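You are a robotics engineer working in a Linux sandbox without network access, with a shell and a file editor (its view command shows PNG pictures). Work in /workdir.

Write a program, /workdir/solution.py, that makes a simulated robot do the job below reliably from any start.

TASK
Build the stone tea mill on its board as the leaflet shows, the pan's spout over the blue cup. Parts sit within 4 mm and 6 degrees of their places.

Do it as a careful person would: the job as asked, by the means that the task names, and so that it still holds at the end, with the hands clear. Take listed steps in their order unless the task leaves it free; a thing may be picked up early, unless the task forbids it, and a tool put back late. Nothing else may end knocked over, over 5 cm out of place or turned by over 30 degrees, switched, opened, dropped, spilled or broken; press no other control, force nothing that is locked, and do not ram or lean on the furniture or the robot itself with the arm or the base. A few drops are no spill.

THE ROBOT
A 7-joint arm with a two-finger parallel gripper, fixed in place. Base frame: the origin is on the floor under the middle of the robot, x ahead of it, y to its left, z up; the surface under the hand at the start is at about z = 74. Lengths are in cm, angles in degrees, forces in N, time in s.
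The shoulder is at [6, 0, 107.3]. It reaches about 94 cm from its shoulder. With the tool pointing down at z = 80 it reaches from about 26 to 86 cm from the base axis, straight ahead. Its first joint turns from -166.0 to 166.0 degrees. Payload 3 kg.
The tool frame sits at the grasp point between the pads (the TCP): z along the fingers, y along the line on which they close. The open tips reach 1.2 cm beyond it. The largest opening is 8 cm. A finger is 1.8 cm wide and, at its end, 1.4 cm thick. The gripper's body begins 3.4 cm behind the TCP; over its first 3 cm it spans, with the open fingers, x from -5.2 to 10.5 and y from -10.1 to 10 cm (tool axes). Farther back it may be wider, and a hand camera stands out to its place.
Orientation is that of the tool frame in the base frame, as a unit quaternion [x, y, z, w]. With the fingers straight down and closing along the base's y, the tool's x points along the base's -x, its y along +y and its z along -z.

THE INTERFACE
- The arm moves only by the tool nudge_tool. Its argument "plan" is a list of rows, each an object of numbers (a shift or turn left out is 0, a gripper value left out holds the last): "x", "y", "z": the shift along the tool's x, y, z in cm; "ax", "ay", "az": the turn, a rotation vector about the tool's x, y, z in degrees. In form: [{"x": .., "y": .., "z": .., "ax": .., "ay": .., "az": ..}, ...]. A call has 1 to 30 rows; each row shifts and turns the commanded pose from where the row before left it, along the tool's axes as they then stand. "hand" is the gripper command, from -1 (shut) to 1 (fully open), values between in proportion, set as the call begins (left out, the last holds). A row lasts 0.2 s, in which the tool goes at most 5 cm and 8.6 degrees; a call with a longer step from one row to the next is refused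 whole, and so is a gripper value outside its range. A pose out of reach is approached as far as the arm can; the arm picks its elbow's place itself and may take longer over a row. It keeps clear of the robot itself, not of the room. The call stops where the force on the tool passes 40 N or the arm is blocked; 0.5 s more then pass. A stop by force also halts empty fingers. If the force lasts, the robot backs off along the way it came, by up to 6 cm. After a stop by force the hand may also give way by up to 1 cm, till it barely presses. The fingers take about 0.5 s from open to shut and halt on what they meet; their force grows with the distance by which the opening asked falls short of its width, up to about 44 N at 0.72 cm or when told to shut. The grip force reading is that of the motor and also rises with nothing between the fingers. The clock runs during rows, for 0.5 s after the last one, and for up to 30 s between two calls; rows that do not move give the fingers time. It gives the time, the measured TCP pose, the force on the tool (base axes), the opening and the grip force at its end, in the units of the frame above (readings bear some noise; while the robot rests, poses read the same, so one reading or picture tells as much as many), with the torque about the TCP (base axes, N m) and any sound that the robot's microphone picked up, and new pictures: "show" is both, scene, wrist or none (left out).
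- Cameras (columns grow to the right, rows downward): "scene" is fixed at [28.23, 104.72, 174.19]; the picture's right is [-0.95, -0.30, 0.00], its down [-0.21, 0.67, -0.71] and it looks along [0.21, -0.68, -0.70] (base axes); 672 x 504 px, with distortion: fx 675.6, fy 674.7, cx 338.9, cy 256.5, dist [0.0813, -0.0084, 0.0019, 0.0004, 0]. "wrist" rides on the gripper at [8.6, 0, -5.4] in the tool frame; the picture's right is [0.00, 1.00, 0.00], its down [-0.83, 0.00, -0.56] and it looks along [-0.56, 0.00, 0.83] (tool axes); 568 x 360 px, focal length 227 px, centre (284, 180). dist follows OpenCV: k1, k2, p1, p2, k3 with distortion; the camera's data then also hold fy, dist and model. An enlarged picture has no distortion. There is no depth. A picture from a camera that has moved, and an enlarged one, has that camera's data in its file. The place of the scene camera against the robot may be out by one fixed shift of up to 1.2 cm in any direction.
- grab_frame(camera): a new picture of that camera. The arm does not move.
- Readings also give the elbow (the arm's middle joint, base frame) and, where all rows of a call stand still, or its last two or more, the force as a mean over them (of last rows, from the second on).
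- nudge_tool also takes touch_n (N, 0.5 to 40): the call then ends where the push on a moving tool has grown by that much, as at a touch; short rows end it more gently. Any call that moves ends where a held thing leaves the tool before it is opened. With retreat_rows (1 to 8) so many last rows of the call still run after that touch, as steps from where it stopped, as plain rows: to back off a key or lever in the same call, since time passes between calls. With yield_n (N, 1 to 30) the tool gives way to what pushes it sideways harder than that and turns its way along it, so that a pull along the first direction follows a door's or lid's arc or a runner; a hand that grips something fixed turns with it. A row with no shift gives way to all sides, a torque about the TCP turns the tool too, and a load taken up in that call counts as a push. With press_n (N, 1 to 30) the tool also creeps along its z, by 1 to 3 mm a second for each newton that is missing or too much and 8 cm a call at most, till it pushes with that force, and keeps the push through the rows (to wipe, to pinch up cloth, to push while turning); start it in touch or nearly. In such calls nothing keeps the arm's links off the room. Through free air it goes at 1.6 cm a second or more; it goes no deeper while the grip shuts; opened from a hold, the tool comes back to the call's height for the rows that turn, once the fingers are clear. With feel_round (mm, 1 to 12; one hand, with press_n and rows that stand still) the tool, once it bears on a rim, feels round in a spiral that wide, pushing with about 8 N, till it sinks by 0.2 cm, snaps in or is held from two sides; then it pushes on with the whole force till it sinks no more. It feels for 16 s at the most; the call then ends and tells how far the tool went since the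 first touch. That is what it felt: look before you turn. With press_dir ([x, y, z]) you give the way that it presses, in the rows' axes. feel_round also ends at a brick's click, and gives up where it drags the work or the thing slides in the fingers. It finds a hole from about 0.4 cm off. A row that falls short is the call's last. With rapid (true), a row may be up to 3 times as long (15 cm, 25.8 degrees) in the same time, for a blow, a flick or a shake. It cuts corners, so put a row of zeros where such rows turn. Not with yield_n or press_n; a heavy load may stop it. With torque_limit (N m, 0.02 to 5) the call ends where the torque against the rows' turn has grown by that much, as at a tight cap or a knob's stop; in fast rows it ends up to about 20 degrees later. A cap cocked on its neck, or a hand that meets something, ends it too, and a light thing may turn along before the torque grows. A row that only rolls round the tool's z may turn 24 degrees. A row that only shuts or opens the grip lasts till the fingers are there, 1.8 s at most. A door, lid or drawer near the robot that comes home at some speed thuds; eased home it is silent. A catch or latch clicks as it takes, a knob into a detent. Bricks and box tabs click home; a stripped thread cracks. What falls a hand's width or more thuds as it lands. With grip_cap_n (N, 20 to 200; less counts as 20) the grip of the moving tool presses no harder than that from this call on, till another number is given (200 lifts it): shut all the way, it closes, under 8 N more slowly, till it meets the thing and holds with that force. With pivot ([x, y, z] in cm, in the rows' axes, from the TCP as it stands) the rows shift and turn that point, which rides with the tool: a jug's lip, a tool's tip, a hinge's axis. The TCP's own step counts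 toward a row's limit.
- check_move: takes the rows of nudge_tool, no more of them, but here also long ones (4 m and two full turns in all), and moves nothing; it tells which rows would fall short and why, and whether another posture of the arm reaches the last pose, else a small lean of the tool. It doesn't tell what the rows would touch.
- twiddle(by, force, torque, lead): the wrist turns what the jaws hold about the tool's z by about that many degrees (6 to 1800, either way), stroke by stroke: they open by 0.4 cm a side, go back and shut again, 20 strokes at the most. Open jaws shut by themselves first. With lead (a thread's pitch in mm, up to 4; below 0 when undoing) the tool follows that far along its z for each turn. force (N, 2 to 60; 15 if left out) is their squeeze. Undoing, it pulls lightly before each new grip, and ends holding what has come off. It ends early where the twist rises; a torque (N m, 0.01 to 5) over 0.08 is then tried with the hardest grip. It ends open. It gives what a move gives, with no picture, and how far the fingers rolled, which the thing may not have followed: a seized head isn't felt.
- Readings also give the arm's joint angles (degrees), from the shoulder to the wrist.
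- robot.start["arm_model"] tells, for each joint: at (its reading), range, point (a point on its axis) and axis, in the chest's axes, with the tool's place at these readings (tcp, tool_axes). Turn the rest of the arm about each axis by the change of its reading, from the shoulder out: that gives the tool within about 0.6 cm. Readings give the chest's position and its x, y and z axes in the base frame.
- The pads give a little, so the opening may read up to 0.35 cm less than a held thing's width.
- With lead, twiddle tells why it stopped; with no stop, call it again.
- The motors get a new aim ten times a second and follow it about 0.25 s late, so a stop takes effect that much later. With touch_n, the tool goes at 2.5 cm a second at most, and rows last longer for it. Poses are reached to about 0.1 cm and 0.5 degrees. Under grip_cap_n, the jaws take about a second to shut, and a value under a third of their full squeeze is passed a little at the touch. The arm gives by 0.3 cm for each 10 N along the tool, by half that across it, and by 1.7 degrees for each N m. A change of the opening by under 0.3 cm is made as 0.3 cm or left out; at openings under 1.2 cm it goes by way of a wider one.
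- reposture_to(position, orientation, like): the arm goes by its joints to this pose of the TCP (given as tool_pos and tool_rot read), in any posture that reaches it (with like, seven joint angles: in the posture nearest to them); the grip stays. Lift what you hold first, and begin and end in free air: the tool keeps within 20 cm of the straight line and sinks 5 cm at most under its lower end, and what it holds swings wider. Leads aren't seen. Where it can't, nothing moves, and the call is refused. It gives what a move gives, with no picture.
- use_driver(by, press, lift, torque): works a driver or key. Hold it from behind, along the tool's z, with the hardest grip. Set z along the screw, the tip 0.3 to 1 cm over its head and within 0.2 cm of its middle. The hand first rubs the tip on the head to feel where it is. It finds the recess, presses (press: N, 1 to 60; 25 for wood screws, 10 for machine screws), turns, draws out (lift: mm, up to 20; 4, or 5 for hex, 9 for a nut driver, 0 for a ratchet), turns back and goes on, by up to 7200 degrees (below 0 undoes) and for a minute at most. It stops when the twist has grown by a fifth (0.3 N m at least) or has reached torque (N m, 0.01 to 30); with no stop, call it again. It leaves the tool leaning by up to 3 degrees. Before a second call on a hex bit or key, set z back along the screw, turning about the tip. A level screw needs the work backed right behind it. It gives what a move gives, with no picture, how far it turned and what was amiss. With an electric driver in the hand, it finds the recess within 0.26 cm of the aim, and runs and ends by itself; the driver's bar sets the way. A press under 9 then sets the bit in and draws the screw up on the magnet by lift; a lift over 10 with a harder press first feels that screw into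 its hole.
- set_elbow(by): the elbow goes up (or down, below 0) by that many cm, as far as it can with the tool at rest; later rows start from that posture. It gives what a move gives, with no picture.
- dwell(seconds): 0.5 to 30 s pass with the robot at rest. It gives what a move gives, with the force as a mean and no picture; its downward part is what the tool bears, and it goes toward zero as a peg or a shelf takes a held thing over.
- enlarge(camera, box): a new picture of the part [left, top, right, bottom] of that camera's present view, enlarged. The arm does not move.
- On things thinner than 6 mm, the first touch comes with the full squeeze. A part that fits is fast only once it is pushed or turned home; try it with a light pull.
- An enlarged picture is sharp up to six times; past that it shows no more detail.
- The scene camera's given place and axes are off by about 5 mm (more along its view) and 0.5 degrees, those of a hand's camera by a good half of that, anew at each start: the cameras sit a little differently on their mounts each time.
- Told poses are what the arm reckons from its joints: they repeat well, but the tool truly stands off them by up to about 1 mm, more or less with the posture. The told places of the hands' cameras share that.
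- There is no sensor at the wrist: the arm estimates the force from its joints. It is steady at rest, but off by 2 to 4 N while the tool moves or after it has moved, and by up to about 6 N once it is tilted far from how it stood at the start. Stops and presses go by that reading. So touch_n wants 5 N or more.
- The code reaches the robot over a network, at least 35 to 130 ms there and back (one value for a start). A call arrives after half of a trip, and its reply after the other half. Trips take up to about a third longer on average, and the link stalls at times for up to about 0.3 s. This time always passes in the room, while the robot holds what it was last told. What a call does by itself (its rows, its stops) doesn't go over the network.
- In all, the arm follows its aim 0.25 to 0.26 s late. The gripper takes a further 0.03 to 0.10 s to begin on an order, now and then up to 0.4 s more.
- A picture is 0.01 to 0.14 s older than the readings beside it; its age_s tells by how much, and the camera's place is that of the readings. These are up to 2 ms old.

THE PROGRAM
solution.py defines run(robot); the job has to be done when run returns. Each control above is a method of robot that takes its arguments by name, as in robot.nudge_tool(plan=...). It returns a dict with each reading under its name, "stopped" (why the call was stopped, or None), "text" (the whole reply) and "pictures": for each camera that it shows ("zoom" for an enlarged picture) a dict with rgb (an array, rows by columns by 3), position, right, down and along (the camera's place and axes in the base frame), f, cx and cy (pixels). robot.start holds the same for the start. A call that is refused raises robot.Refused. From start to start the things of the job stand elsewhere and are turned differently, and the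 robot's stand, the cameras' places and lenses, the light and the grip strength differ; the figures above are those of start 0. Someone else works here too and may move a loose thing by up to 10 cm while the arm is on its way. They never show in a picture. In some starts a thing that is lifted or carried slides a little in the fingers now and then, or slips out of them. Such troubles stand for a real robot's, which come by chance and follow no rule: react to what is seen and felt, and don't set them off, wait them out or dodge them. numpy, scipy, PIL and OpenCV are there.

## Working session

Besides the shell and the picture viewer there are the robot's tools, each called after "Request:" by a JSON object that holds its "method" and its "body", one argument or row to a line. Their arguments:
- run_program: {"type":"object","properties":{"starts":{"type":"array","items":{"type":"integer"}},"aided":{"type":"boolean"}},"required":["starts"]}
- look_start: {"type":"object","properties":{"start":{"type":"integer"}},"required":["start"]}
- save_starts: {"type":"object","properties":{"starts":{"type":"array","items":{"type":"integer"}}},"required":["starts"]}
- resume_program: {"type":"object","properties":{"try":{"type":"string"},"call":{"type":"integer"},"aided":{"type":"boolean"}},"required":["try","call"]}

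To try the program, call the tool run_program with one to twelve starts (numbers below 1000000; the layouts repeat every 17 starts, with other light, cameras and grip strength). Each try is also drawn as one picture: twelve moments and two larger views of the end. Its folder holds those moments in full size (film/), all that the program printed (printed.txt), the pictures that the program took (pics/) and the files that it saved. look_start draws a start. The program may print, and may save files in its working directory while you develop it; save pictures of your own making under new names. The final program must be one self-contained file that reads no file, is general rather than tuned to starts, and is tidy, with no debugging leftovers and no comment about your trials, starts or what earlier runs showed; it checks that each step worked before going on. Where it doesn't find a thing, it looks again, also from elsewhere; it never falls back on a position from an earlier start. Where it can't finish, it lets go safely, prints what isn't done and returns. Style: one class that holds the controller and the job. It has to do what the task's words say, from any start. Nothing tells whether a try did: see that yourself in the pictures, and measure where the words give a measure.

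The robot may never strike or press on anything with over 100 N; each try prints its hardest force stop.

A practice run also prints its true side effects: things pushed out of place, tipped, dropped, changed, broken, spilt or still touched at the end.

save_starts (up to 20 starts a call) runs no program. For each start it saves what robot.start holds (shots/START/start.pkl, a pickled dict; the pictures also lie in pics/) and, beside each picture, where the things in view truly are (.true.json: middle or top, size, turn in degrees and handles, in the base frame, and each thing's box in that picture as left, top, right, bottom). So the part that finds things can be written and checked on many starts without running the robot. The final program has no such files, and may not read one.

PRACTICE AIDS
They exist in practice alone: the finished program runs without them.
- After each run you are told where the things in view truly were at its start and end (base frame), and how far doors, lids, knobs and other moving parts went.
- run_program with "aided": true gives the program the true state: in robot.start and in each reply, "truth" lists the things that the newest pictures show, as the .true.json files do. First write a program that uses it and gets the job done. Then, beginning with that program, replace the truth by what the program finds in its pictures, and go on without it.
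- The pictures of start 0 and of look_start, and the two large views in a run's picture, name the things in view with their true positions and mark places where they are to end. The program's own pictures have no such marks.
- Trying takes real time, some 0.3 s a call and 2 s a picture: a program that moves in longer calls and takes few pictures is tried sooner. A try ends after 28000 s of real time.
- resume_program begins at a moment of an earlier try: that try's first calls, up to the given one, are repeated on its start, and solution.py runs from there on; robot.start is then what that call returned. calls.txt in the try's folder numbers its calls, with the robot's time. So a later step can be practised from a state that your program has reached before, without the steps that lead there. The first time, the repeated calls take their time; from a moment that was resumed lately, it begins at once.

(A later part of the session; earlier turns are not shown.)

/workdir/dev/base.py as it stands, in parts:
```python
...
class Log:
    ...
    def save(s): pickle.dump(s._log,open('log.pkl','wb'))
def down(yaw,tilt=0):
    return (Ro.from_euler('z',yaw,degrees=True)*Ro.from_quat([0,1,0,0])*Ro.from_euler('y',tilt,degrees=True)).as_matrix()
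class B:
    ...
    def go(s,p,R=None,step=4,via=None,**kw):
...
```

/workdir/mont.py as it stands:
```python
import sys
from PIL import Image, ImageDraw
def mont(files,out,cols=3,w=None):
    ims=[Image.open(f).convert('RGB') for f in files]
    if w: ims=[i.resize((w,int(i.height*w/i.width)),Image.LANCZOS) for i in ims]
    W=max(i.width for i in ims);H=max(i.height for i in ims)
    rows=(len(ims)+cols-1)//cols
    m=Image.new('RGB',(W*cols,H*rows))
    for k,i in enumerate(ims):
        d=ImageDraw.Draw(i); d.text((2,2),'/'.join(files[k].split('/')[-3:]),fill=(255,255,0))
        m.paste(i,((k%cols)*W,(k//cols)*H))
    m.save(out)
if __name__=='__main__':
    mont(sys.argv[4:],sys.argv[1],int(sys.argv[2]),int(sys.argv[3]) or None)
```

View /workdir/m.png

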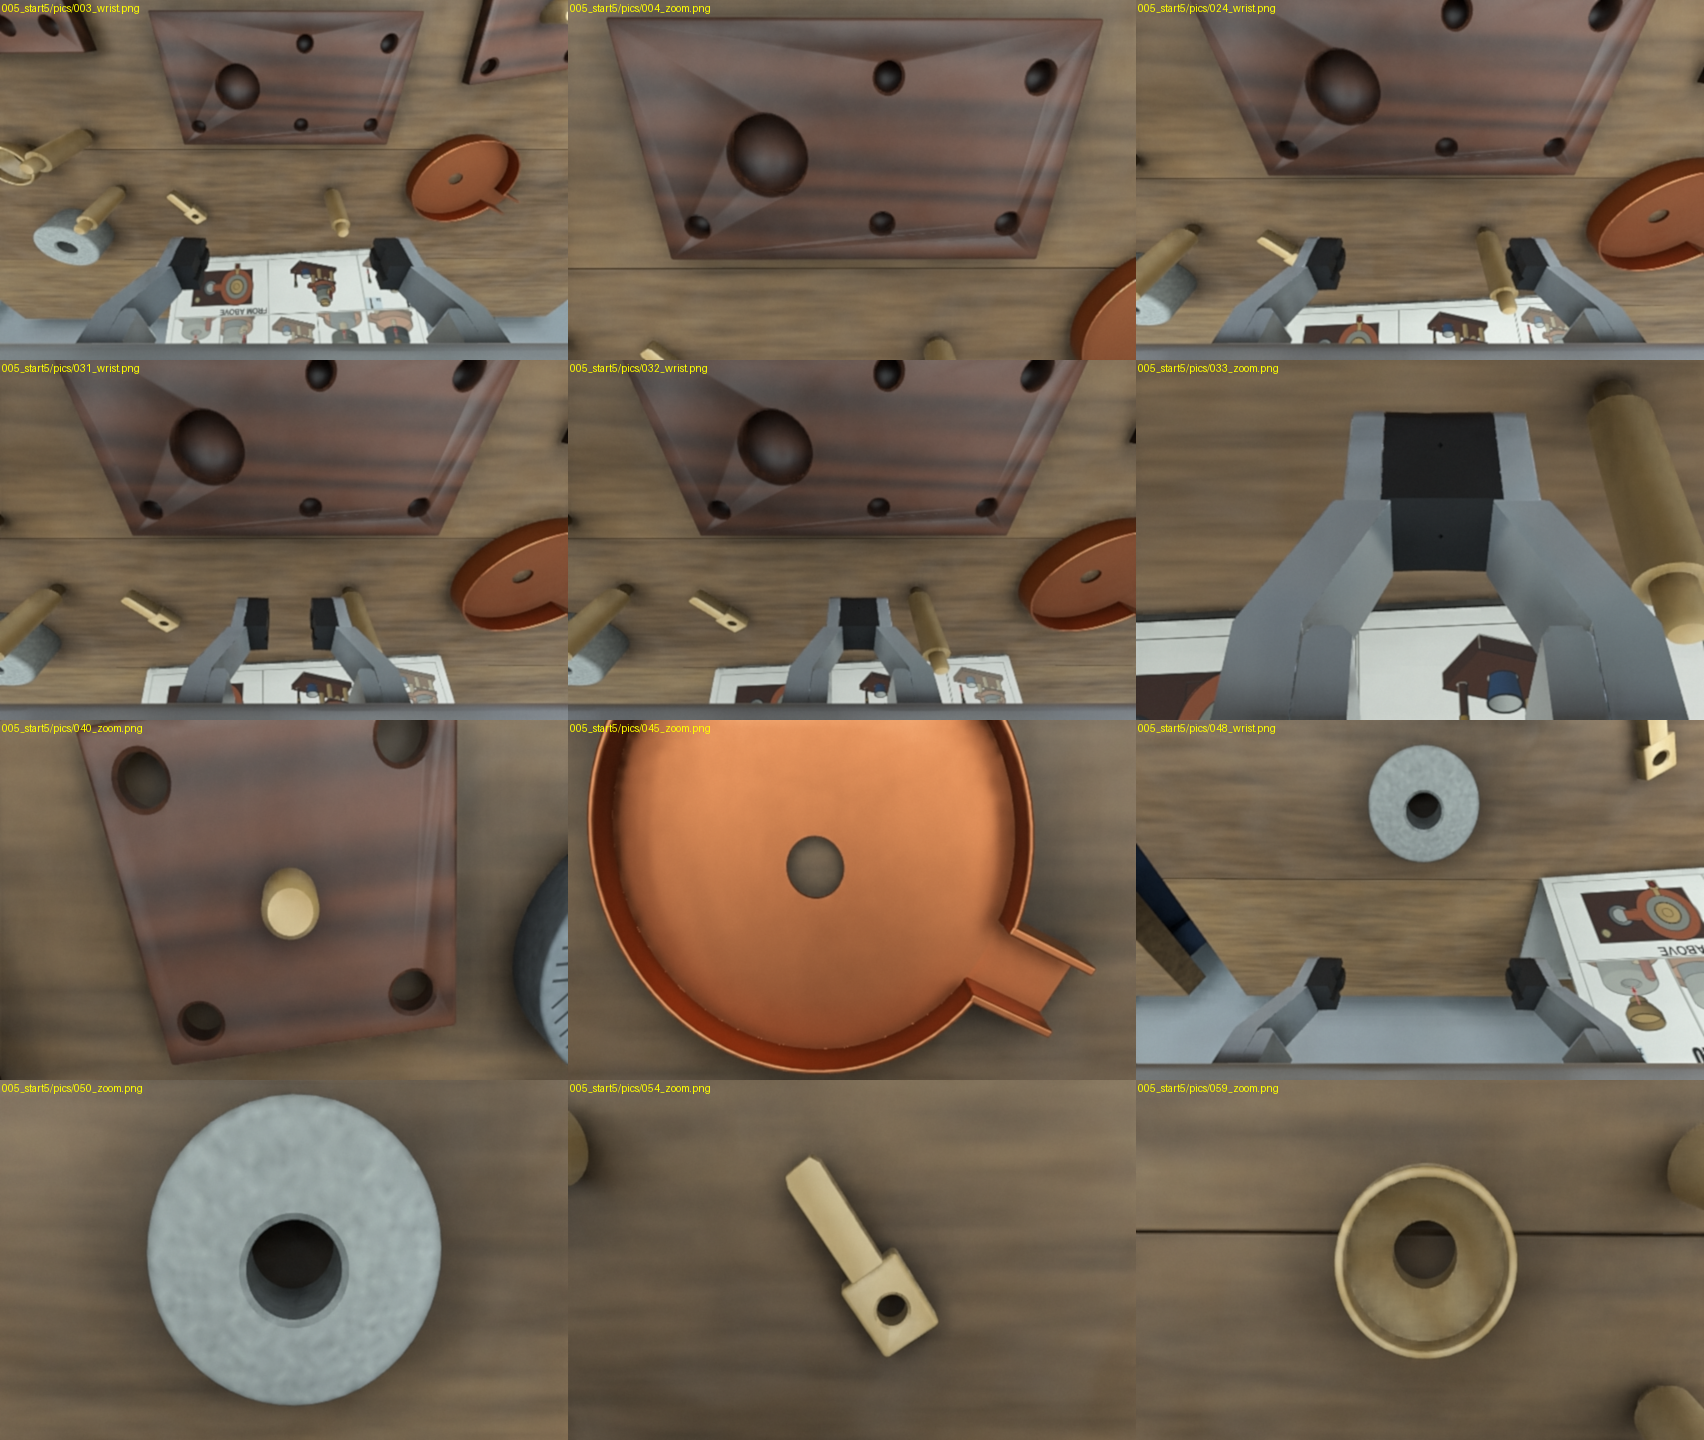

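```bash
cd /workdir; python3 - <<'E'
import pickle,numpy as np,glob
from scipy.spatial.transform import Rotation as Ro
np.set_printoptions(precision=3,suppress=True,linewidth=200)
L=pickle.load(open(glob.glob('runs/005*/log.pkl')[0],'rb'))
A=[];b=[]
for e in L:
    if 'tool_pos' in e: R=Ro.from_quat(e['tool_rot']).as_matrix(); p=np.array(e['tool_pos'])
    for c,w in e['pictures'].items():
        if c!='wrist' or 25<e['n']<30:continue
        A.append(np.hstack([R,np.eye(3)]));b.append(w['position']-p)
        print(e['n'],p,w['position']-p-R@[8.6,0,-5.5],e['chest position'])
A=np.vstack(A);b=np.hstack(b)
x=np.linalg.lstsq(A,b,rcond=1e-2)[0];print(x,(A@x-b).reshape(-1,3).std(0))
# commanded-pose bookkeeping
R=Ro.from_quat(L[0]['tool_rot']).as_matrix(); p=np.array(L[0]['tool_pos'])
Rm,pm=R,p
for e in L[1:22]:
    if e['call']!='nudge_tool': continue
    R2,p2=Rm,pm
    for r in e['kw']['plan']:
        d=np.array([r.get(k,0) for k in 'xyz']);a=Ro.from_rotvec([r.get(k,0) for k in('ax','ay','az')],degrees=True).as_matrix()
        p=p+R@d;R=R@a;p2=p2+R2@d;R2=R2@a
    Rm=Ro.from_quat(e['tool_rot']).as_matrix(); pm=np.array(e['tool_pos'])
    print(e['n'],'persist',pm-p,Ro.from_matrix(Rm@R.T).as_rotvec(degrees=True),'rebased',pm-p2,Ro.from_matrix(Rm@R2.T).as_rotvec(degrees=True))
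E
```

```text
0 [ 47.64  17.29 103.73] [-0.08  0.07 -0.01] [-0.0, 0.0, 107.32]
3 [29.51 42.55 95.21] [-0.053  0.001 -0.011] [-0.0, 0.0, 107.32]
6 [29.39 37.72 95.18] [-0.089  0.035 -0.007] [-0.0, 0.0, 107.32]
9 [29.49 42.56 95.27] [-0.092  0.002  0.017] [-0.0, 0.01, 107.32]
12 [24.57 42.53 95.14] [-0.056  0.028  0.007] [-0.0, 0.0, 107.32]
15 [23.53 40.09 95.17] [-0.05  0.03 -0.01] [-0.0, 0.0, 107.32]
18 [27.02 43.55 95.21] [-0.079  0.026  0.014] [-0.0, 0.0, 107.32]
21 [30.93 44.01 85.35] [-0.093  0.023  0.02 ] [-0.0, 0.0, 107.32]
25 [30.93 44.   85.35] [-0.083  0.023  0.02 ] [-0.0, 0.0, 107.32]
34 [ 8.25 56.   90.88] [-0.088  0.044  0.006] [-0.0, 0.0, 107.32]
38 [21.39 71.19 90.25] [-0.076  0.018 -0.012] [-0.0, 0.0, 107.32]
42 [70.39 35.7  91.26] [-0.076  0.013  0.013] [-0.0, 0.0, 107.32]
46 [53.53 45.21 89.62] [-0.086  0.013  0.003] [-0.0, 0.0, 107.32]
50 [60.22 25.63 90.85] [-0.06   0.02  -0.003] [-0.0, 0.0, 107.32]
[ 8.623 -0.005 -2.762 -0.068  0.033  2.742] [0.016 0.018 0.012]
1 persist [-0.04 -0.01 -0.01] [0. 0. 0.] rebased [-0.04 -0.01 -0.01] [0. 0. 0.]
2 persist [-0.06  0.08 -0.  ] [-0.212 -0.088 -0.078] rebased [-0.02  0.09  0.01] [-0.212 -0.088 -0.078]
3 persist [0.011 0.091 0.03 ] [ 0.044 -0.105 -0.305] rebased [0.07 0.01 0.03] [ 0.255 -0.018 -0.227]
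5 persist [ 0.015 -0.009  0.027] [ 0.15  -0.149 -0.078] rebased [ 0.03 -0.1  -0.  ] [ 0.106 -0.044  0.227]
6 persist [-0.034  0.05   0.027] [ 0.255 -0.193 -0.212] rebased [-0.05  0.06  0.  ] [ 0.106 -0.044 -0.134]
8 persist [-0.056  0.061  0.008] [-0.237  0.099  0.178] rebased [-0.04  0.01 -0.04] [-0.493  0.292  0.39 ]
9 persist [-0.005  0.081  0.098] [ 0.15  -0.237 -0.156] rebased [0.05 0.02 0.09] [ 0.387 -0.336 -0.333]
11 persist [-0.025  0.096  0.048] [ 0.107 -0.342  0.178] rebased [-0.02  0.   -0.03] [-0.044 -0.106  0.333]
12 persist [-0.016  0.086  0.008] [ 0.176  0.125 -0.107] rebased [ 0.01 -0.01 -0.04] [ 0.07   0.467 -0.284]
14 persist [-0.03   0.068 -0.007] [-0.054  0.125  0.351] rebased [-0.01 -0.02 -0.01] [-0.229 -0.     0.458]
15 persist [-0.051  0.058 -0.017] [-0.282  0.126  0.007] rebased [-0.02 -0.01 -0.01] [-0.229  0.    -0.344]
17 persist [-0.021  0.078 -0.012] [-0.201  0.045  0.007] rebased [0.03 0.02 0.03] [ 0.081 -0.081  0.   ]
18 persist [-0.001  0.078  0.018] [-0.039 -0.117  0.169] rebased [0.02 0.   0.03] [ 0.162 -0.162  0.162]
20 persist [-0.076 -0.011  0.036] [-0.233  0.051  0.197] rebased [-0.094 -0.094  0.01 ] [-0.194  0.168  0.028]
21 persist [0.    0.046 0.005] [0.085 0.182 0.12 ] rebased [ 0.076  0.056 -0.03 ] [ 0.318  0.132 -0.078]
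```

```bash
cd /workdir; cat dev/base.py > solution.py; cat >> solution.py <<'E'
def run(robot):
    robot=Log(robot)
    try: main(robot)
    finally: robot.save()
def main(robot):
    b=B(robot)
    T={}
    for t in robot.start['truth']:
        if t['name']!='mill leg' or t['centre'][1]<10: T.setdefault(t['name'],t)
    def look(name,tgt,rel,el,dist,size):
        az=np.degrees(np.arctan2(tgt[1],tgt[0]-6))
        R=down(az+rel)
        d=np.array([-np.sin(np.radians(el)),0,np.cos(np.radians(el))])
        cam=np.array(tgt)-R@d*dist
        p=cam-R@np.array([8.6,0,-5.5])
        if np.linalg.norm(p-b.p)>30: b.go([*(0.5*(p+b.p))[:2],98])
        r=b.go(p,R)
        v=180+226.8*np.tan(np.radians(el-34.2)); h=min(180,size/dist*226.8/2/np.cos(np.radians(el-34.2))**2); v=max(v,h)
        robot.enlarge(camera='wrist',box=[int(284-h*1.578),int(v-h),int(284+h*1.578),int(v+h)])
        robot._log[-1]['tag']=name
    b.go([b.p[0],b.p[1],100])
    for n,size,dist in (('crank handle',7,25),('mill leg',10,23),('mill brush',12,23),('peg rack',20,27),('hopper',7.5,25),('runner stone',11.5,25),('crank arm',7,25),('mill board',23,26),('copper pan',18,25),('mill seat',15,24),('bed stone',11.5,24),('powder cup',8,24)):
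        t=np.array(T[n]['centre'])
        views=[(-75,42),(0,44),(0,12),(75,42)]
        if n in('powder cup',): views=[(-50,42),(0,44),(0,25),(50,42)]
        if n=='mill board': views+=[(120,20),(170,15),(90,25),(0,25),(-90,15)]
        if n=='runner stone': views=[(-75,42),(0,44),(0,12),(75,42),(80,44)]
        for rel,el in views: look(n,t,rel,el,dist,size)
        b.go([b.p[0],b.p[1],b.p[2]+3],down(np.degrees(np.arctan2(b.p[1],b.p[0]-6))))
E
```

```text
(no output)
```

Request:
{"method": "run_program", "body": {
  "starts": [5],
  "aided": true
}}

```text
start 5: the program ran to its end; ended at 166 s after 125 calls; force stops 0; side effects: none; picture: runs/006_start5/film.png
truly, at the start (base frame, cm): mill leg middle [49.0, 26.8, 78.3], turned 64.0 degrees; mill leg middle [32.9, 55.7, 78.3], turned -136.0 degrees; mill leg middle [54.5, 33.3, 78.3], turned 10.0 degrees; mill leg middle [42.3, 7.7, 78.3], turned 108.0 degrees; powder cup middle [1.8, 82.9, 76.5], turned -173.0 degrees; mill seat middle [5.2, 52.8, 75.8], turned -36.0 degrees; copper pan middle [18.2, 68.0, 75.1], turned 110.0 degrees; bed stone middle [-2.7, 63.2, 76.9], turned 51.0 degrees; runner stone middle [67.2, 32.6, 76.1], turned -74.0 degrees; crank arm middle [50.4, 42.0, 74.6], turned 80.0 degrees; crank handle middle [34.6, 15.7, 76.8], turned -45.0 degrees; hopper middle [57.1, 22.5, 75.8], turned 100.0 degrees; mill brush middle [52.9, 6.9, 79.7], turned -45.0 degrees; peg rack middle [45.8, 13.9, 75.0], turned -45.0 degrees; mill board middle [27.0, 40.1, 75.2], turned -45.0 degrees
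truly, at the end (base frame, cm): mill leg middle [49.0, 26.8, 78.3], turned 64.0 degrees; mill leg middle [32.9, 55.7, 78.3], turned -136.0 degrees; mill leg middle [54.5, 33.3, 78.3], turned 10.0 degrees; mill leg middle [42.3, 7.7, 78.3], turned 108.0 degrees; powder cup middle [1.8, 82.9, 76.5], turned -173.0 degrees; mill seat middle [5.2, 52.8, 75.8], turned -36.0 degrees; copper pan middle [18.2, 68.0, 75.1], turned 110.0 degrees; bed stone middle [-2.7, 63.2, 76.9], turned 51.0 degrees; runner stone middle [67.2, 32.6, 76.1], turned -74.0 degrees; crank arm middle [50.4, 42.0, 74.6], turned 80.0 degrees; crank handle middle [34.6, 15.7, 76.8], turned -45.0 degrees; hopper middle [57.1, 22.5, 75.8], turned 100.0 degrees
```

```bash
cd /workdir; P=runs/006_start5/pics; ls $P/*zoom.png | wc -l; python3 mont.py m.png 8 250 $P/*zoom.png
```

```text
54
```

View /workdir/m.png

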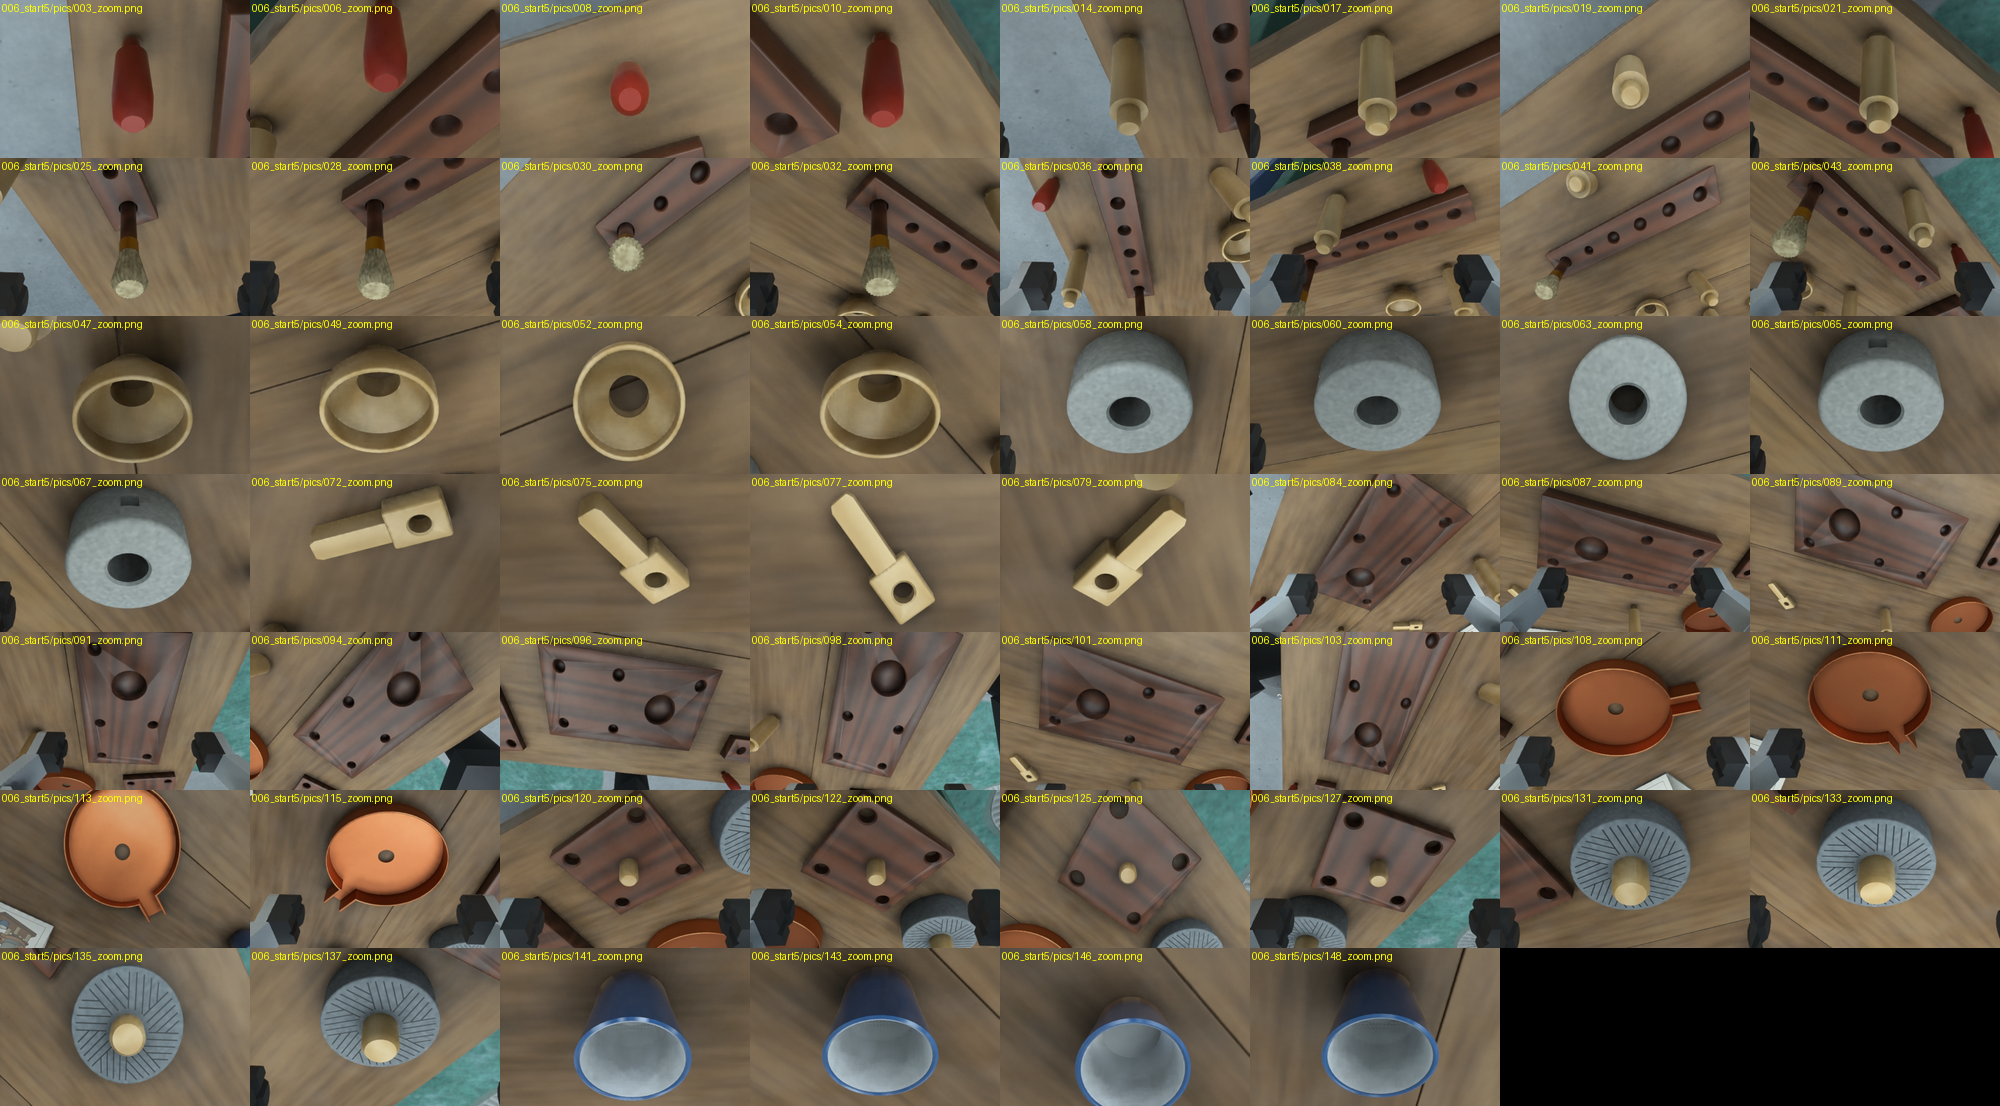

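```bash
cd /workdir; cat > dev/core.py <<'E'
import numpy as np, cv2
from types import SimpleNamespace as Record
from scipy.spatial.transform import Rotation

def frame(rot=None, pos=(0, 0, 0)):
    T = np.eye(4)
    if rot is not None:
        T[:3, :3] = rot
    T[:3, 3] = pos
    return T
def turn(axis, degrees):
    return frame(Rotation.from_euler(axis, degrees, degrees=True).as_matrix())
def shift(x=0, y=0, z=0):
    return frame(pos=(x, y, z))
def inv(T):
    return frame(T[:3, :3].T, -T[:3, :3].T @ T[:3, 3])
def apply(T, pts):
    return np.asarray(pts, float) @ T[:3, :3].T + T[:3, 3]
def twist(v):
    return frame(Rotation.from_rotvec(v[3:], degrees=True).as_matrix(), v[:3])
MOUNT = frame(np.array([[0, -0.8269, -0.5624], [1, 0, 0], [0, -0.5624, 0.8269]]), (8.6, 0, -5.5))
MOUNT[:3,:3]=Rotation.from_matrix(MOUNT[:3,:3]).as_matrix()

def make_view(pic):
    rgb = np.asarray(pic['rgb']); f, cx, cy = pic['f'], pic['cx'], pic['cy']
    rot = Rotation.from_matrix(np.column_stack([pic['right'], pic['down'], pic['along']])).as_matrix()
    img = np.log(cv2.GaussianBlur(rgb.astype(np.float32), (0, 0), 1.0) + 25)
    img = img @ np.array([[.33, 1.5, .6], [.33, -1.5, .6], [.33, 0, -1.2]], np.float32)
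    gx, gy = (cv2.Sobel(img, cv2.CV_32F, *d, scale=1 / 8) for d in ((1, 0), (0, 1)))
    noise = float(np.median(np.sqrt((gx ** 2 + gy ** 2).sum(2))))
    return Record(rgb=rgb, gx=gx, gy=gy, noise=noise, f=f, c=np.array([cx, cy]) - .5, pose=frame(rot, pic['position']), told=frame(rot, pic['position']))
def project(view, pts, pose=None):
    q = apply(inv(view.pose if pose is None else pose), pts)
    return q[..., :2] / np.maximum(q[..., 2:], 1e-3) * view.f + view.c, q[..., 2]
def sample(img, uv):
    uv = uv.astype(np.float32)
    return cv2.remap(img, uv[..., 0], uv[..., 1], cv2.INTER_LINEAR)
def find_edges(view, pts, dirs, reach):
    uv, depth = project(view, pts)
    t = project(view, pts + 0.01 * dirs)[0] - uv
    t /= np.linalg.norm(t, axis=1, keepdims=True) + 1e-9
    n = np.column_stack([-t[:, 1], t[:, 0]])
    px = view.f / depth
    w = int(np.clip(reach * np.median(px), 2, 40)) + 1
    s = np.arange(-w, w + 1.)
    line = uv[:, None] + s[:, None] * n[:, None]
    gx, gy = (sum(sample(g, line + k * t[:, None]) for k in (-2, 0, 2)) / 3 for g in (view.gx, view.gy))
    across = np.linalg.norm(gx * n[:, None, :1] + gy * n[:, None, 1:], axis=2)
    along = np.linalg.norm(gx * t[:, None, :1] + gy * t[:, None, 1:], axis=2)
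    a, b, c = across[:, :-2], across[:, 1:-1], across[:, 2:]
    peak = (b > a) & (b >= c) & (b > 2 * along[:, 1:-1])
    at = s[1:-1] + np.where(peak, .5 * (a - c) / np.minimum(a - 2 * b + c, -1e-9), 0)
    strength = peak * b ** 2 / (b ** 2 + (3 * view.noise + .006) ** 2)
    return uv, n, px, at, strength
E
cat > dev/meas.py <<'E'
import sys,pickle,glob,json; sys.path.insert(0,'/workdir/dev')
from core import *
from PIL import Image
np.set_printoptions(precision=3,suppress=True,linewidth=200)
def load(run):
    d=glob.glob(f'/workdir/runs/{run}*')[0]
    L=pickle.load(open(d+'/log.pkl','rb')); fs=sorted(glob.glob(d+'/pics/*zoom.png')); V={}
    es=[e for e in L if 'zoom' in e['pictures']]
    assert len(es)==len(fs)
    for e,f in zip(es,fs):
        p=json.load(open(f[:-4]+'.json')); p['rgb']=np.array(Image.open(f).convert('RGB'))
        v=make_view(p); v.name=f[-12:-9]; V.setdefault(e.get('tag'),[]).append(v)
    return L,V
def lathe_in(prof,p,c=(0,0)):
    prof=np.array(prof); rho=np.hypot(p[...,0]-c[0],p[...,1]-c[1]); z=p[...,2]
    return np.maximum(rho-np.interp(z,prof[:,1],prof[:,0]),np.maximum(prof[0,1]-z,z-prof[-1,1]))
def box_in(lo,hi,p): return np.maximum(np.array(lo)-p,p-np.array(hi)).max(-1)
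def sd(prims,p):
    d=np.full(p.shape[:-1],9.)
    for q in prims: d=np.minimum(d,box_in(q[1],q[2],p) if q[0]=='box' else lathe_in(q[1],p,*q[2:]))
    return d
def pts_of(S,eye):
    P=[];D=[];I=[]
    for k,(r,z,*c) in enumerate(S.get('rings',[])):
        a=np.linspace(0,2*np.pi,48,endpoint=False); c=c or (0,0)
        P.append(np.c_[c[0]+r*np.cos(a),c[1]+r*np.sin(a),z+0*a]);D.append(np.c_[-np.sin(a),np.cos(a),0*a])
    for a,b in S.get('lines',[]):
        a,b=np.array(a,float),np.array(b,float); u=np.linspace(.12,.88,14)[:,None]
        P.append(a+u*(b-a));D.append((b-a)/np.linalg.norm(b-a)+0*u)
    for (r0,z0),(r1,z1) in S.get('limbs',[]):
        k=(r1-r0)/(z1-z0); c=np.clip((r0+k*(eye[2]-z0))/np.hypot(*eye[:2]),-1,1)
        for sg in(-1,1):
            a=np.arctan2(eye[1],eye[0])+sg*np.arccos(c); e=np.array([np.cos(a),np.sin(a),0]); u=np.linspace(.12,.88,14)[:,None]
            A=r0*e+[0,0,z0];B=r1*e+[0,0,z1]; P.append(A+u*(B-A)); D.append((B-A)/np.linalg.norm(B-A)+0*u)
    return np.vstack(P),np.vstack(D)
def visible(S,P,eye):
    d=eye-P; d/=np.linalg.norm(d,axis=1,keepdims=True)
    q=P[:,None]+np.arange(.1,12,.06)[:,None]*d[:,None]
    return ~(np.maximum(sd(S['solid'],q),-sd(S.get('hollow',[]),q))<-.03).any(1)
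def solve(fn,par,views,pose,free,mount=np.zeros(6),fit_mount=False,posefree=(0,1),scales=(.3,.2,.12,.08,.06,.04,.04,.03,.03),pervw=0.02):
    x=np.r_[mount,np.zeros(6),[par[k] for k in free],np.zeros(3*len(views))]; x0=x.copy(); nf=len(free)
    sig=np.r_[[1 if fit_mount else 1e-6]*6,[1 if i in posefree else 1e-6 for i in range(5)],3 if 5 in posefree else 1e-6,[.3]*nf,[pervw]*3*len(views)]
    def geo(x,i):
        v=views[i]; S=fn(Record(**{**par,**dict(zip(free,x[12:]))})); T=pose@twist(x[6:12])
        C=shift(*x[12+nf+3*i:][:3])@v.told@inv(MOUNT)@shift(*x[:3])@MOUNT@twist(np.r_[0,0,0,x[3:6]])
        eye=(inv(T)@C)[:3,3]; P,D=pts_of(S,eye); return S,T,C,eye,P,D
    for sc in scales:
        H=np.diag(1/sig**2); g=(x0-x)/sig**2; res=[]
        for i,v in enumerate(views):
            S,T,C,eye,P,D=geo(x,i); v.pose=C; m=visible(S,P,eye); uv=project(v,apply(T,P))[0]
            m&=(uv>4).all(1)&(uv<[563,355]).all(1)
            if m.sum()<3: continue
            uv,n,px,at,st=find_edges(v,apply(T,P[m]),D[m]@T[:3,:3].T,2.5*sc)
            s=np.maximum(sc,.7/px); sco=st*np.exp(-.5*(at/px[:,None]/s[:,None])**2); j=sco.argmax(1); k=np.arange(len(j))
            r=at[k,j]/px; w=sco[k,j]/.03**2; J=np.zeros((len(r),len(x)))
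            for a in list(range(12+nf))+[12+nf+3*i+q for q in range(3)]:
                if sig[a]<1e-5: continue
                y=x.copy();y[a]+=1e-3; _,T2,C2,_,P2,_=geo(y,i)
                J[:,a]=((project(v,apply(T2,P2[m]),C2)[0]-uv)*n).sum(1)/px/1e-3
            H+=J.T@(J*w[:,None]); g+=J.T@(w*r); res.append(np.c_[r,sco[k,j]]); v.dbg=(uv,uv+n*at[k,j][:,None],sco[k,j])
        x=x+np.linalg.solve(H,g)
    res=np.vstack(res); sd_=np.sqrt(np.diag(np.linalg.inv(H)))
    T=pose@twist(x[6:12])
    print('pose',T[:3,3],round(np.degrees(np.arctan2(T[1,0],T[0,0])),2),'rms',np.sqrt(np.average(res[:,0]**2,weights=res[:,1])).round(4),'q',res[:,1].mean().round(2),'pervw',np.abs(x[12+nf:]).max().round(3))
    print('   ',', '.join(f'{k}={x[12+i]:.3f}'+('?' if sd_[12+i]>.03 else '') for i,k in enumerate(free)))
    return x,T
def draw(v,k=1):
    im=cv2.resize(v.rgb,None,fx=k,fy=k,interpolation=cv2.INTER_CUBIC)
    if hasattr(v,'dbg'):
        for a,b,s in zip(*v.dbg): cv2.circle(im,tuple(int(c) for c in np.round(((a+.5)*k-.5)*16)),12,(0,255,0) if s>.3 else (255,0,255),-1,cv2.LINE_AA,4)
    return im
def sheet(vs,out,cols=3,crop=None):
    ims=[draw(v) for v in vs]
    if crop: ims=[i[:,284-crop:284+crop] for i in ims]
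    while len(ims)%cols: ims.append(ims[0]*0)
    Image.fromarray(np.vstack([np.hstack(ims[i:i+cols]) for i in range(0,len(ims),cols)])).save(out)
def rect(x0,x1,y0,y1,z):
    c=[(x0,y0,z),(x1,y0,z),(x1,y1,z),(x0,y1,z)]; return [(c[i],c[i-1]) for i in range(4)]
E
cat > dev/m1.py <<'E'
from meas import *
L,V=load('006')
TR={}
for t in L[0]['truth']:
    if t['name']!='mill leg' or t['centre'][1]<10: TR.setdefault(t['name'],t)
def P0(n): t=TR[n]; return shift(*t['centre'][:2],t['foot_top_z'][0])@turn('z',t['yaw'])
def board(p):
    H=[(p.mx+a*p.s,b*p.s) for a in(-1,1) for b in(-1,1)]
    return dict(solid=[('box',(-p.L,-p.W,0),(p.L,p.W,2.4))],rings=[(p.r,2.4,*h) for h in H]+[(p.cr,2.4,p.cx,p.cy),(p.br,2.4,p.bx,p.by)],lines=rect(-p.L,p.L,-p.W,p.W,p.ze))
if __name__=='__main__':
    par=dict(mx=-5.75,s=4.2,r=.88,L=12.25,W=6.5,cr=2.2,cx=5.3,cy=0,br=.85,bx=10.2,by=4.5,ze=2.36)
    x,T=solve(board,par,V['mill board'],P0('mill board'),list(par),fit_mount=True,posefree=(0,1,5),scales=(.6,.5,.4,.3,.2,.12,.08,.06,.05,.04,.04))
    print(x[:6]); np.save('/workdir/dev/mount5.npy',x[:6]); print(x[-27:].reshape(-1,3))
    sheet(V['mill board'][2:8],'/workdir/m.png')
E
cd dev; time python3 m1.py
```

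```text
pose [27.02  40.165 74.   ] -45.11 rms 0.0248 q 0.77 pervw 0.043
    mx=-5.745, s=3.992, r=0.764, L=12.233, W=6.486, cr=2.291, cx=5.037, cy=-0.001, br=0.766, bx=9.933, by=4.181, ze=2.345
[ 0.299 -0.318 -0.675 -0.003  0.196 -0.081]
[[-0.013  0.009  0.043]
 [-0.004  0.015 -0.004]
 [ 0.005  0.013  0.007]
 [ 0.002  0.016 -0.018]
 [ 0.003 -0.006 -0.011]
 [ 0.004 -0.016 -0.014]
 [ 0.008 -0.001 -0.017]
 [ 0.001 -0.022 -0.018]
 [-0.005 -0.008  0.033]]
real	0m3.645s
user	0m3.216s
sys	0m0.461s
```

View /workdir/m.png

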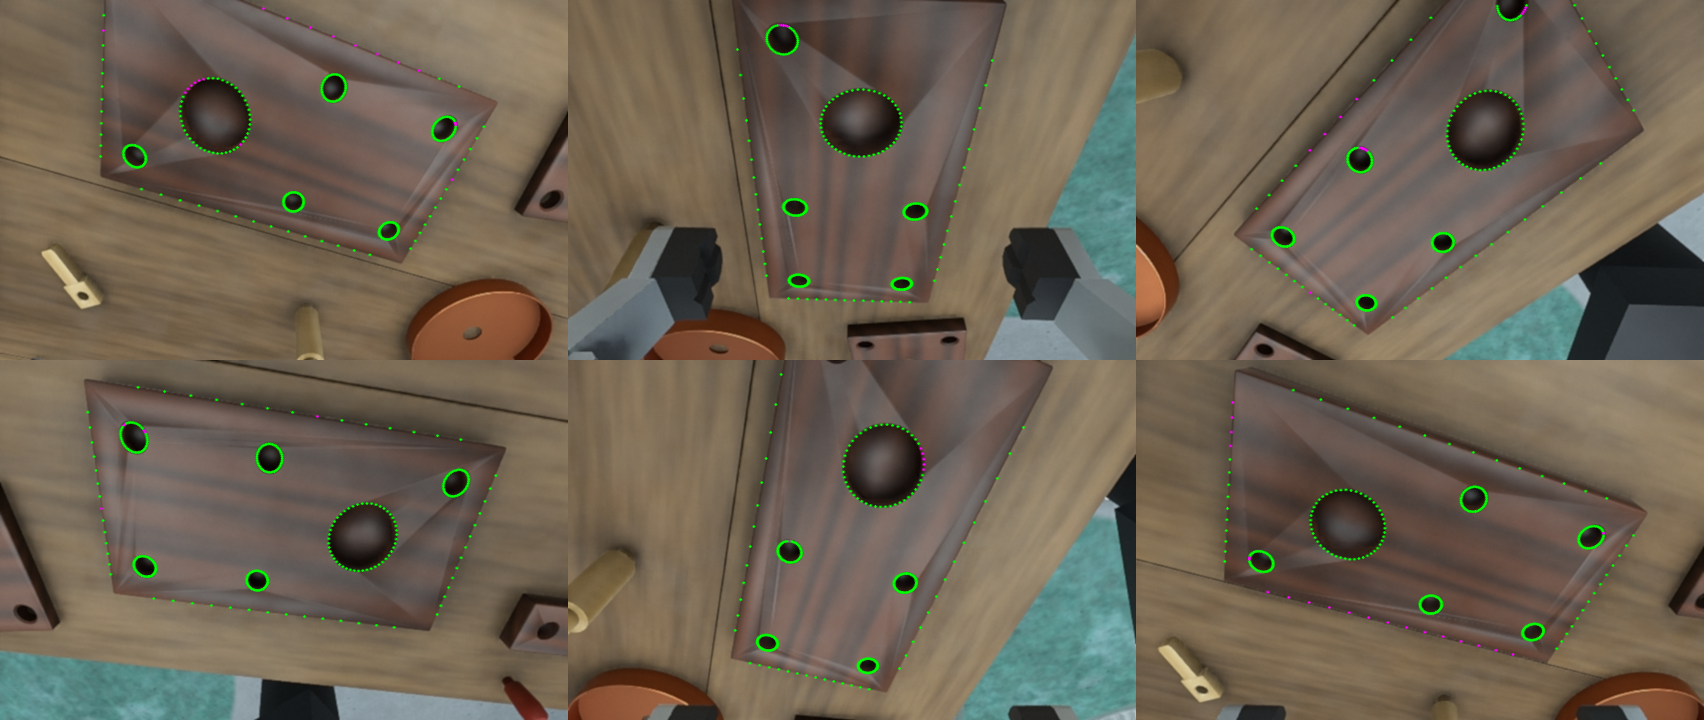

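```bash
cd /workdir/dev; cat > m2.py <<'E'
from m1 import *
M=np.load('mount5.npy'); out=[]
def seg(p): return list(zip(p,p[1:]))
def go(n,fn,par,yaw=False,vs=None,show=(1,2),**k):
    print(n,TR[n]['centre'],TR[n]['yaw']); vs=vs or V[n]
    r=solve(fn,par,vs,P0(n),list(par),M,posefree=(0,1,5) if yaw else (0,1),**k); out.extend(vs[i] for i in show); return r
def leg(p):
    pr=[(p.rb,0),(p.rb,p.z1-.001),(p.R,p.z1),(p.R,p.z2),(p.rt,p.z2+.001),(p.rt,p.z3),(p.rc,p.H)]
    return dict(solid=[('lathe',pr)],rings=[(p.R,p.z1),(p.R,p.z2),(p.rt,p.z2),(p.rc,p.H)],limbs=[(pr[2],pr[3]),(pr[4],pr[5])])
go('mill leg',leg,dict(rb=.65,R=1.15,z1=1.3,z2=7.4,rt=.65,z3=8.3,rc=.5,H=8.6))
def handle(p):
    pr=[(p.rb,0),(p.rb,p.z1-.001),(p.r1,p.z1),(p.r2,p.z2),(p.r3,p.z3),(p.r4,p.H)]
    return dict(solid=[('lathe',pr)],rings=[(p.r1,p.z1),(p.r4,p.H)],limbs=[(pr[0],pr[1])]+seg(pr[2:]))
go('crank handle',handle,dict(rb=.42,z1=1.1,r1=.72,r2=.95,z2=4.,r3=.85,z3=5.1,r4=.5,H=5.6),show=(0,2))
def runner(p):
    return dict(solid=[('lathe',[(4.5,0),(4.5,4.1),(4.4,4.2)])],hollow=[('lathe',[(p.ri,-1),(p.ri,p.zi),(p.ro,4.2),(p.ro,5)])],rings=[(p.R,p.zt),(p.ro,p.H),(p.ri,p.zi)],limbs=[((p.R,0),(p.R,4.1))],
      lines=[((4.45,-p.w,p.s0),(4.45,-p.w,p.s1)),((4.45,p.w,p.s0),(4.45,p.w,p.s1)),((4.48,-p.w,p.s0),(4.48,p.w,p.s0)),((4.48,-p.w,p.s1),(4.48,p.w,p.s1))])
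go('runner stone',runner,dict(R=4.5,zt=4.1,ro=1.6,H=4.2,ri=1.45,zi=4.0,w=.7,s0=1.3,s1=2.7),True,show=(2,4))
def bed(p):
    pr=[(p.R,0),(p.R,p.h),(p.ra,p.h+.001),(p.ra,p.z3),(p.rc,p.H)]
    return dict(solid=[('lathe',pr)],rings=[(p.R,p.h),(p.ra,p.h),(p.rc,p.H),(p.ra,p.z3)],limbs=[(pr[0],pr[1]),(pr[2],pr[3])])
go('bed stone',bed,dict(R=4.5,h=3.1,ra=1.33,z3=5.3,rc=1.08,H=5.7))
def hopper(p):
    pr=[(p.rn,0),(p.rn,p.z0),(p.r1,p.z1),(p.R,p.H)]
    return dict(solid=[('lathe',pr)],hollow=[('lathe',[(p.rh,-1),(p.rh,p.zh),(p.r2,p.z2),(p.Ri,p.H),(p.Ri,4)])],rings=[(p.R,p.H),(p.Ri,p.H),(p.rh,p.zh),(p.r2,p.z2),(p.r1,p.z1)],limbs=seg(pr[2:]))
go('hopper',hopper,dict(rn=1.35,z0=1.2,r1=2.55,z1=2.5,R=2.8,H=3.55,Ri=2.55,rh=1.05,zh=1.3,r2=2.35,z2=2.6))
def cup(p):
    pr=[(p.r0,0),(p.r1,p.z1),(p.R,p.H)]
    return dict(solid=[('lathe',pr)],hollow=[('lathe',[(1.7,.5),(p.Ri,5.1),(p.Ri,6)])],rings=[(p.R,p.H),(p.Ri,p.Hi),(p.r0,0)],limbs=seg(pr))
go('powder cup',cup,dict(r0=1.9,r1=2.3,z1=2.,R=2.78,H=5.0,Ri=2.5,Hi=5.0))
sheet(out,'/workdir/m.png',4,crop=230)
out=[]
def seat(p):
    H=[(a*p.s,b*p.s) for a in(-1,1) for b in(-1,1)]; pr=[(p.rp,p.h),(p.rp,p.z3),(p.rc,p.H)]
    return dict(solid=[('box',(-p.L,-p.L,0),(p.L,p.L,p.h)),('lathe',pr)],hollow=[('lathe',[(p.ri,-1),(p.ri,p.zi),(p.r,p.h),(p.r,2)],h) for h in H],rings=[(p.r,p.h,*h) for h in H]+[(p.ri,p.zi,*h) for h in H]+[(p.rp,p.h),(p.rc,p.H)],lines=rect(-p.L,p.L,-p.L,p.L,p.ze),limbs=[(pr[0],pr[1])])
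go('mill seat',seat,dict(s=4.,L=5.6,h=1.3,ze=1.25,r=.95,ri=.8,zi=1.15,rp=.9,z3=3.3,rc=.7,H=3.6),True)
def pan(p):
    o=-1.5
    return dict(solid=[('lathe',[(p.R,0),(p.R,p.H)],(o,0)),('box',(0,-p.w,0),(p.x,p.w,p.hs))],hollow=[('lathe',[(p.Ri,p.fl),(p.Ri,3)],(o,0)),('lathe',[(p.r,-1),(p.r,1)],(o,0)),('box',(0,-p.wi,p.fl),(9,p.wi,3))],
      rings=[(p.R,p.H,o,0),(p.Ri,p.fl,o,0),(p.r,p.fl,o,0),(p.R,0,o,0)],lines=[((5.3,s*w,p.hs),(p.x,s*w,p.hs)) for s in(-1,1) for w in(p.w,p.wi)]+[((p.x,-p.wi,p.zl),(p.x,p.wi,p.zl))]+[((5.3,s*p.w,0),(p.x,s*p.w,0)) for s in(-1,1)])
go('copper pan',pan,dict(R=6.8,H=2.15,Ri=6.6,fl=.25,r=1.0,w=1.4,wi=1.2,x=8.3,hs=2.0,zl=.25),True,show=(0,2))
def arm(p):
    return dict(solid=[('box',(p.x0,-p.W,0),(p.x1,p.W,p.h)),('box',(p.x2,-p.w,0),(p.x0,p.w,p.h))],rings=[(p.r,p.h,p.xh,0)],lines=rect(p.x0,p.x1,-p.W,p.W,p.h)[:4]+rect(p.x0,p.x1,-p.W,p.W,0)+[((p.x2+.3,s*p.w,z),(p.x0,s*p.w,z)) for s in(-1,1) for z in(0,p.h)]+[((p.x2,-p.w*.7,p.h-.2),(p.x2,p.w*.7,p.h-.2))])
go('crank arm',arm,dict(x0=.85,x1=3.25,W=1.1,h=1.2,w=.6,x2=-3.25,r=.55,xh=2.1),True)
def brush(p):
    pr=[(p.r0,0),(p.r0,p.z1),(p.r1,p.z1+.01),(p.r1,p.z2),(p.r2,p.z3),(p.r3,p.H)]
    return dict(solid=[('lathe',pr),('box',(-3,-3,0),(3,3,1.4))],rings=[(p.r1,p.z1),(p.r1,p.z2),(p.r3,p.H)],limbs=[(pr[0],pr[1]),(pr[2],pr[3]),(pr[3],pr[4])])
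go('mill brush',brush,dict(r0=.6,z1=5.8,r1=.68,z2=7,r2=1.2,z3=9.6,r3=.85,H=10.3))
def rack(p):
    return dict(solid=[('box',(-12.2,-2.2,0),(12.2,2.2,2))],rings=[(p.r,2,p.a+i*p.d,0) for i in range(4)]+[(p.r5,2,p.x5,0)],lines=rect(-p.L,p.L,-p.W,p.W,1.95))
go('peg rack',rack,dict(a=-10,d=4,r=.78,r5=.55,x5=6,L=12.2,W=2.2),True)
sheet(out,'/workdir/m2.png',4,crop=230)
E
time python3 m2.py
```

```text
mill leg [42.3, 7.7, 78.3] 108.0
pose [42.187  7.688 74.   ] 108.0 rms 0.0095 q 0.79 pervw 0.032
    rb=0.650?, R=1.157, z1=1.300, z2=7.313, rt=0.694, z3=8.300?, rc=0.560, H=8.616
crank handle [34.6, 15.7, 76.8] -45.0
pose [34.589 15.727 74.   ] -45.0 rms 0.0072 q 0.86 pervw 0.012
    rb=0.431, z1=1.187, r1=0.786, r2=0.931, z2=3.966?, r3=0.844, z3=5.179, r4=0.505, H=5.607
runner stone [67.2, 32.6, 76.1] -74.0
pose [67.174 32.607 74.   ] -73.81 rms 0.0088 q 0.86 pervw 0.037
    R=4.506, zt=3.925, ro=1.452, H=3.998, ri=1.452, zi=3.998, w=0.628, s0=1.481, s1=2.598
bed stone [-2.7, 63.2, 76.9] 51.0
pose [-2.719 63.253 74.   ] 51.0 rms 0.0133 q 0.76 pervw 0.033
    R=4.497, h=3.174, ra=1.339, z3=5.377, rc=1.113, H=5.731
hopper [57.1, 22.5, 75.8] 100.0
pose [57.046 22.504 74.   ] 100.0 rms 0.0093 q 0.73 pervw 0.026
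    rn=1.350?, z0=1.200?, r1=2.127?, z1=1.355?, R=2.796, H=3.557, Ri=2.563, rh=1.083, zh=1.353, r2=2.552, z2=2.511
powder cup [1.8, 82.9, 76.5] -173.0
pose [ 1.751 82.992 74.   ] -173.0 rms 0.0135 q 0.78 pervw 0.066
    r0=1.936, r1=2.293, z1=2.385?, R=2.827, H=4.902, Ri=2.572, Hi=4.884
mill seat [5.2, 52.8, 75.8] -36.0
pose [ 5.162 52.881 74.   ] -35.83 rms 0.0145 q 0.72 pervw 0.022
    s=4.003, L=5.578, h=1.285, ze=1.384, r=0.732, ri=0.733, zi=1.283, rp=0.903, z3=3.300?, rc=0.722, H=3.651
copper pan [18.2, 68.0, 75.1] 110.0
pose [18.204 68.025 74.   ] 110.34 rms 0.0175 q 0.73 pervw 0.024
    R=6.736, H=2.025, Ri=6.630, fl=0.441, r=0.925, w=1.268, wi=1.260, x=8.341, hs=1.970, zl=0.407
crank arm [50.4, 42.0, 74.6] 80.0
pose [50.297 41.958 74.   ] 80.2 rms 0.013 q 0.82 pervw 0.028
    x0=0.590?, x1=3.338?, W=1.083, h=1.097, w=0.606, x2=-3.021?, r=0.517, xh=2.038?
mill brush [52.9, 6.9, 79.7] -45.0
pose [52.874  6.889 74.6  ] -45.0 rms 0.0117 q 0.77 pervw 0.025
    r0=0.652, z1=5.966, r1=0.721, z2=7.197, r2=1.213?, z3=9.597?, r3=0.917, H=10.322
peg rack [45.8, 13.9, 75.0] -45.0
pose [45.765 13.91  74.   ] -44.82 rms 0.0155 q 0.82 pervw 0.027
    a=-10.001, d=3.997, r=0.806, r5=0.595, x5=5.990, L=12.207, W=2.157
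real	0m7.591s
user	0m7.415s
sys	0m0.280s
```

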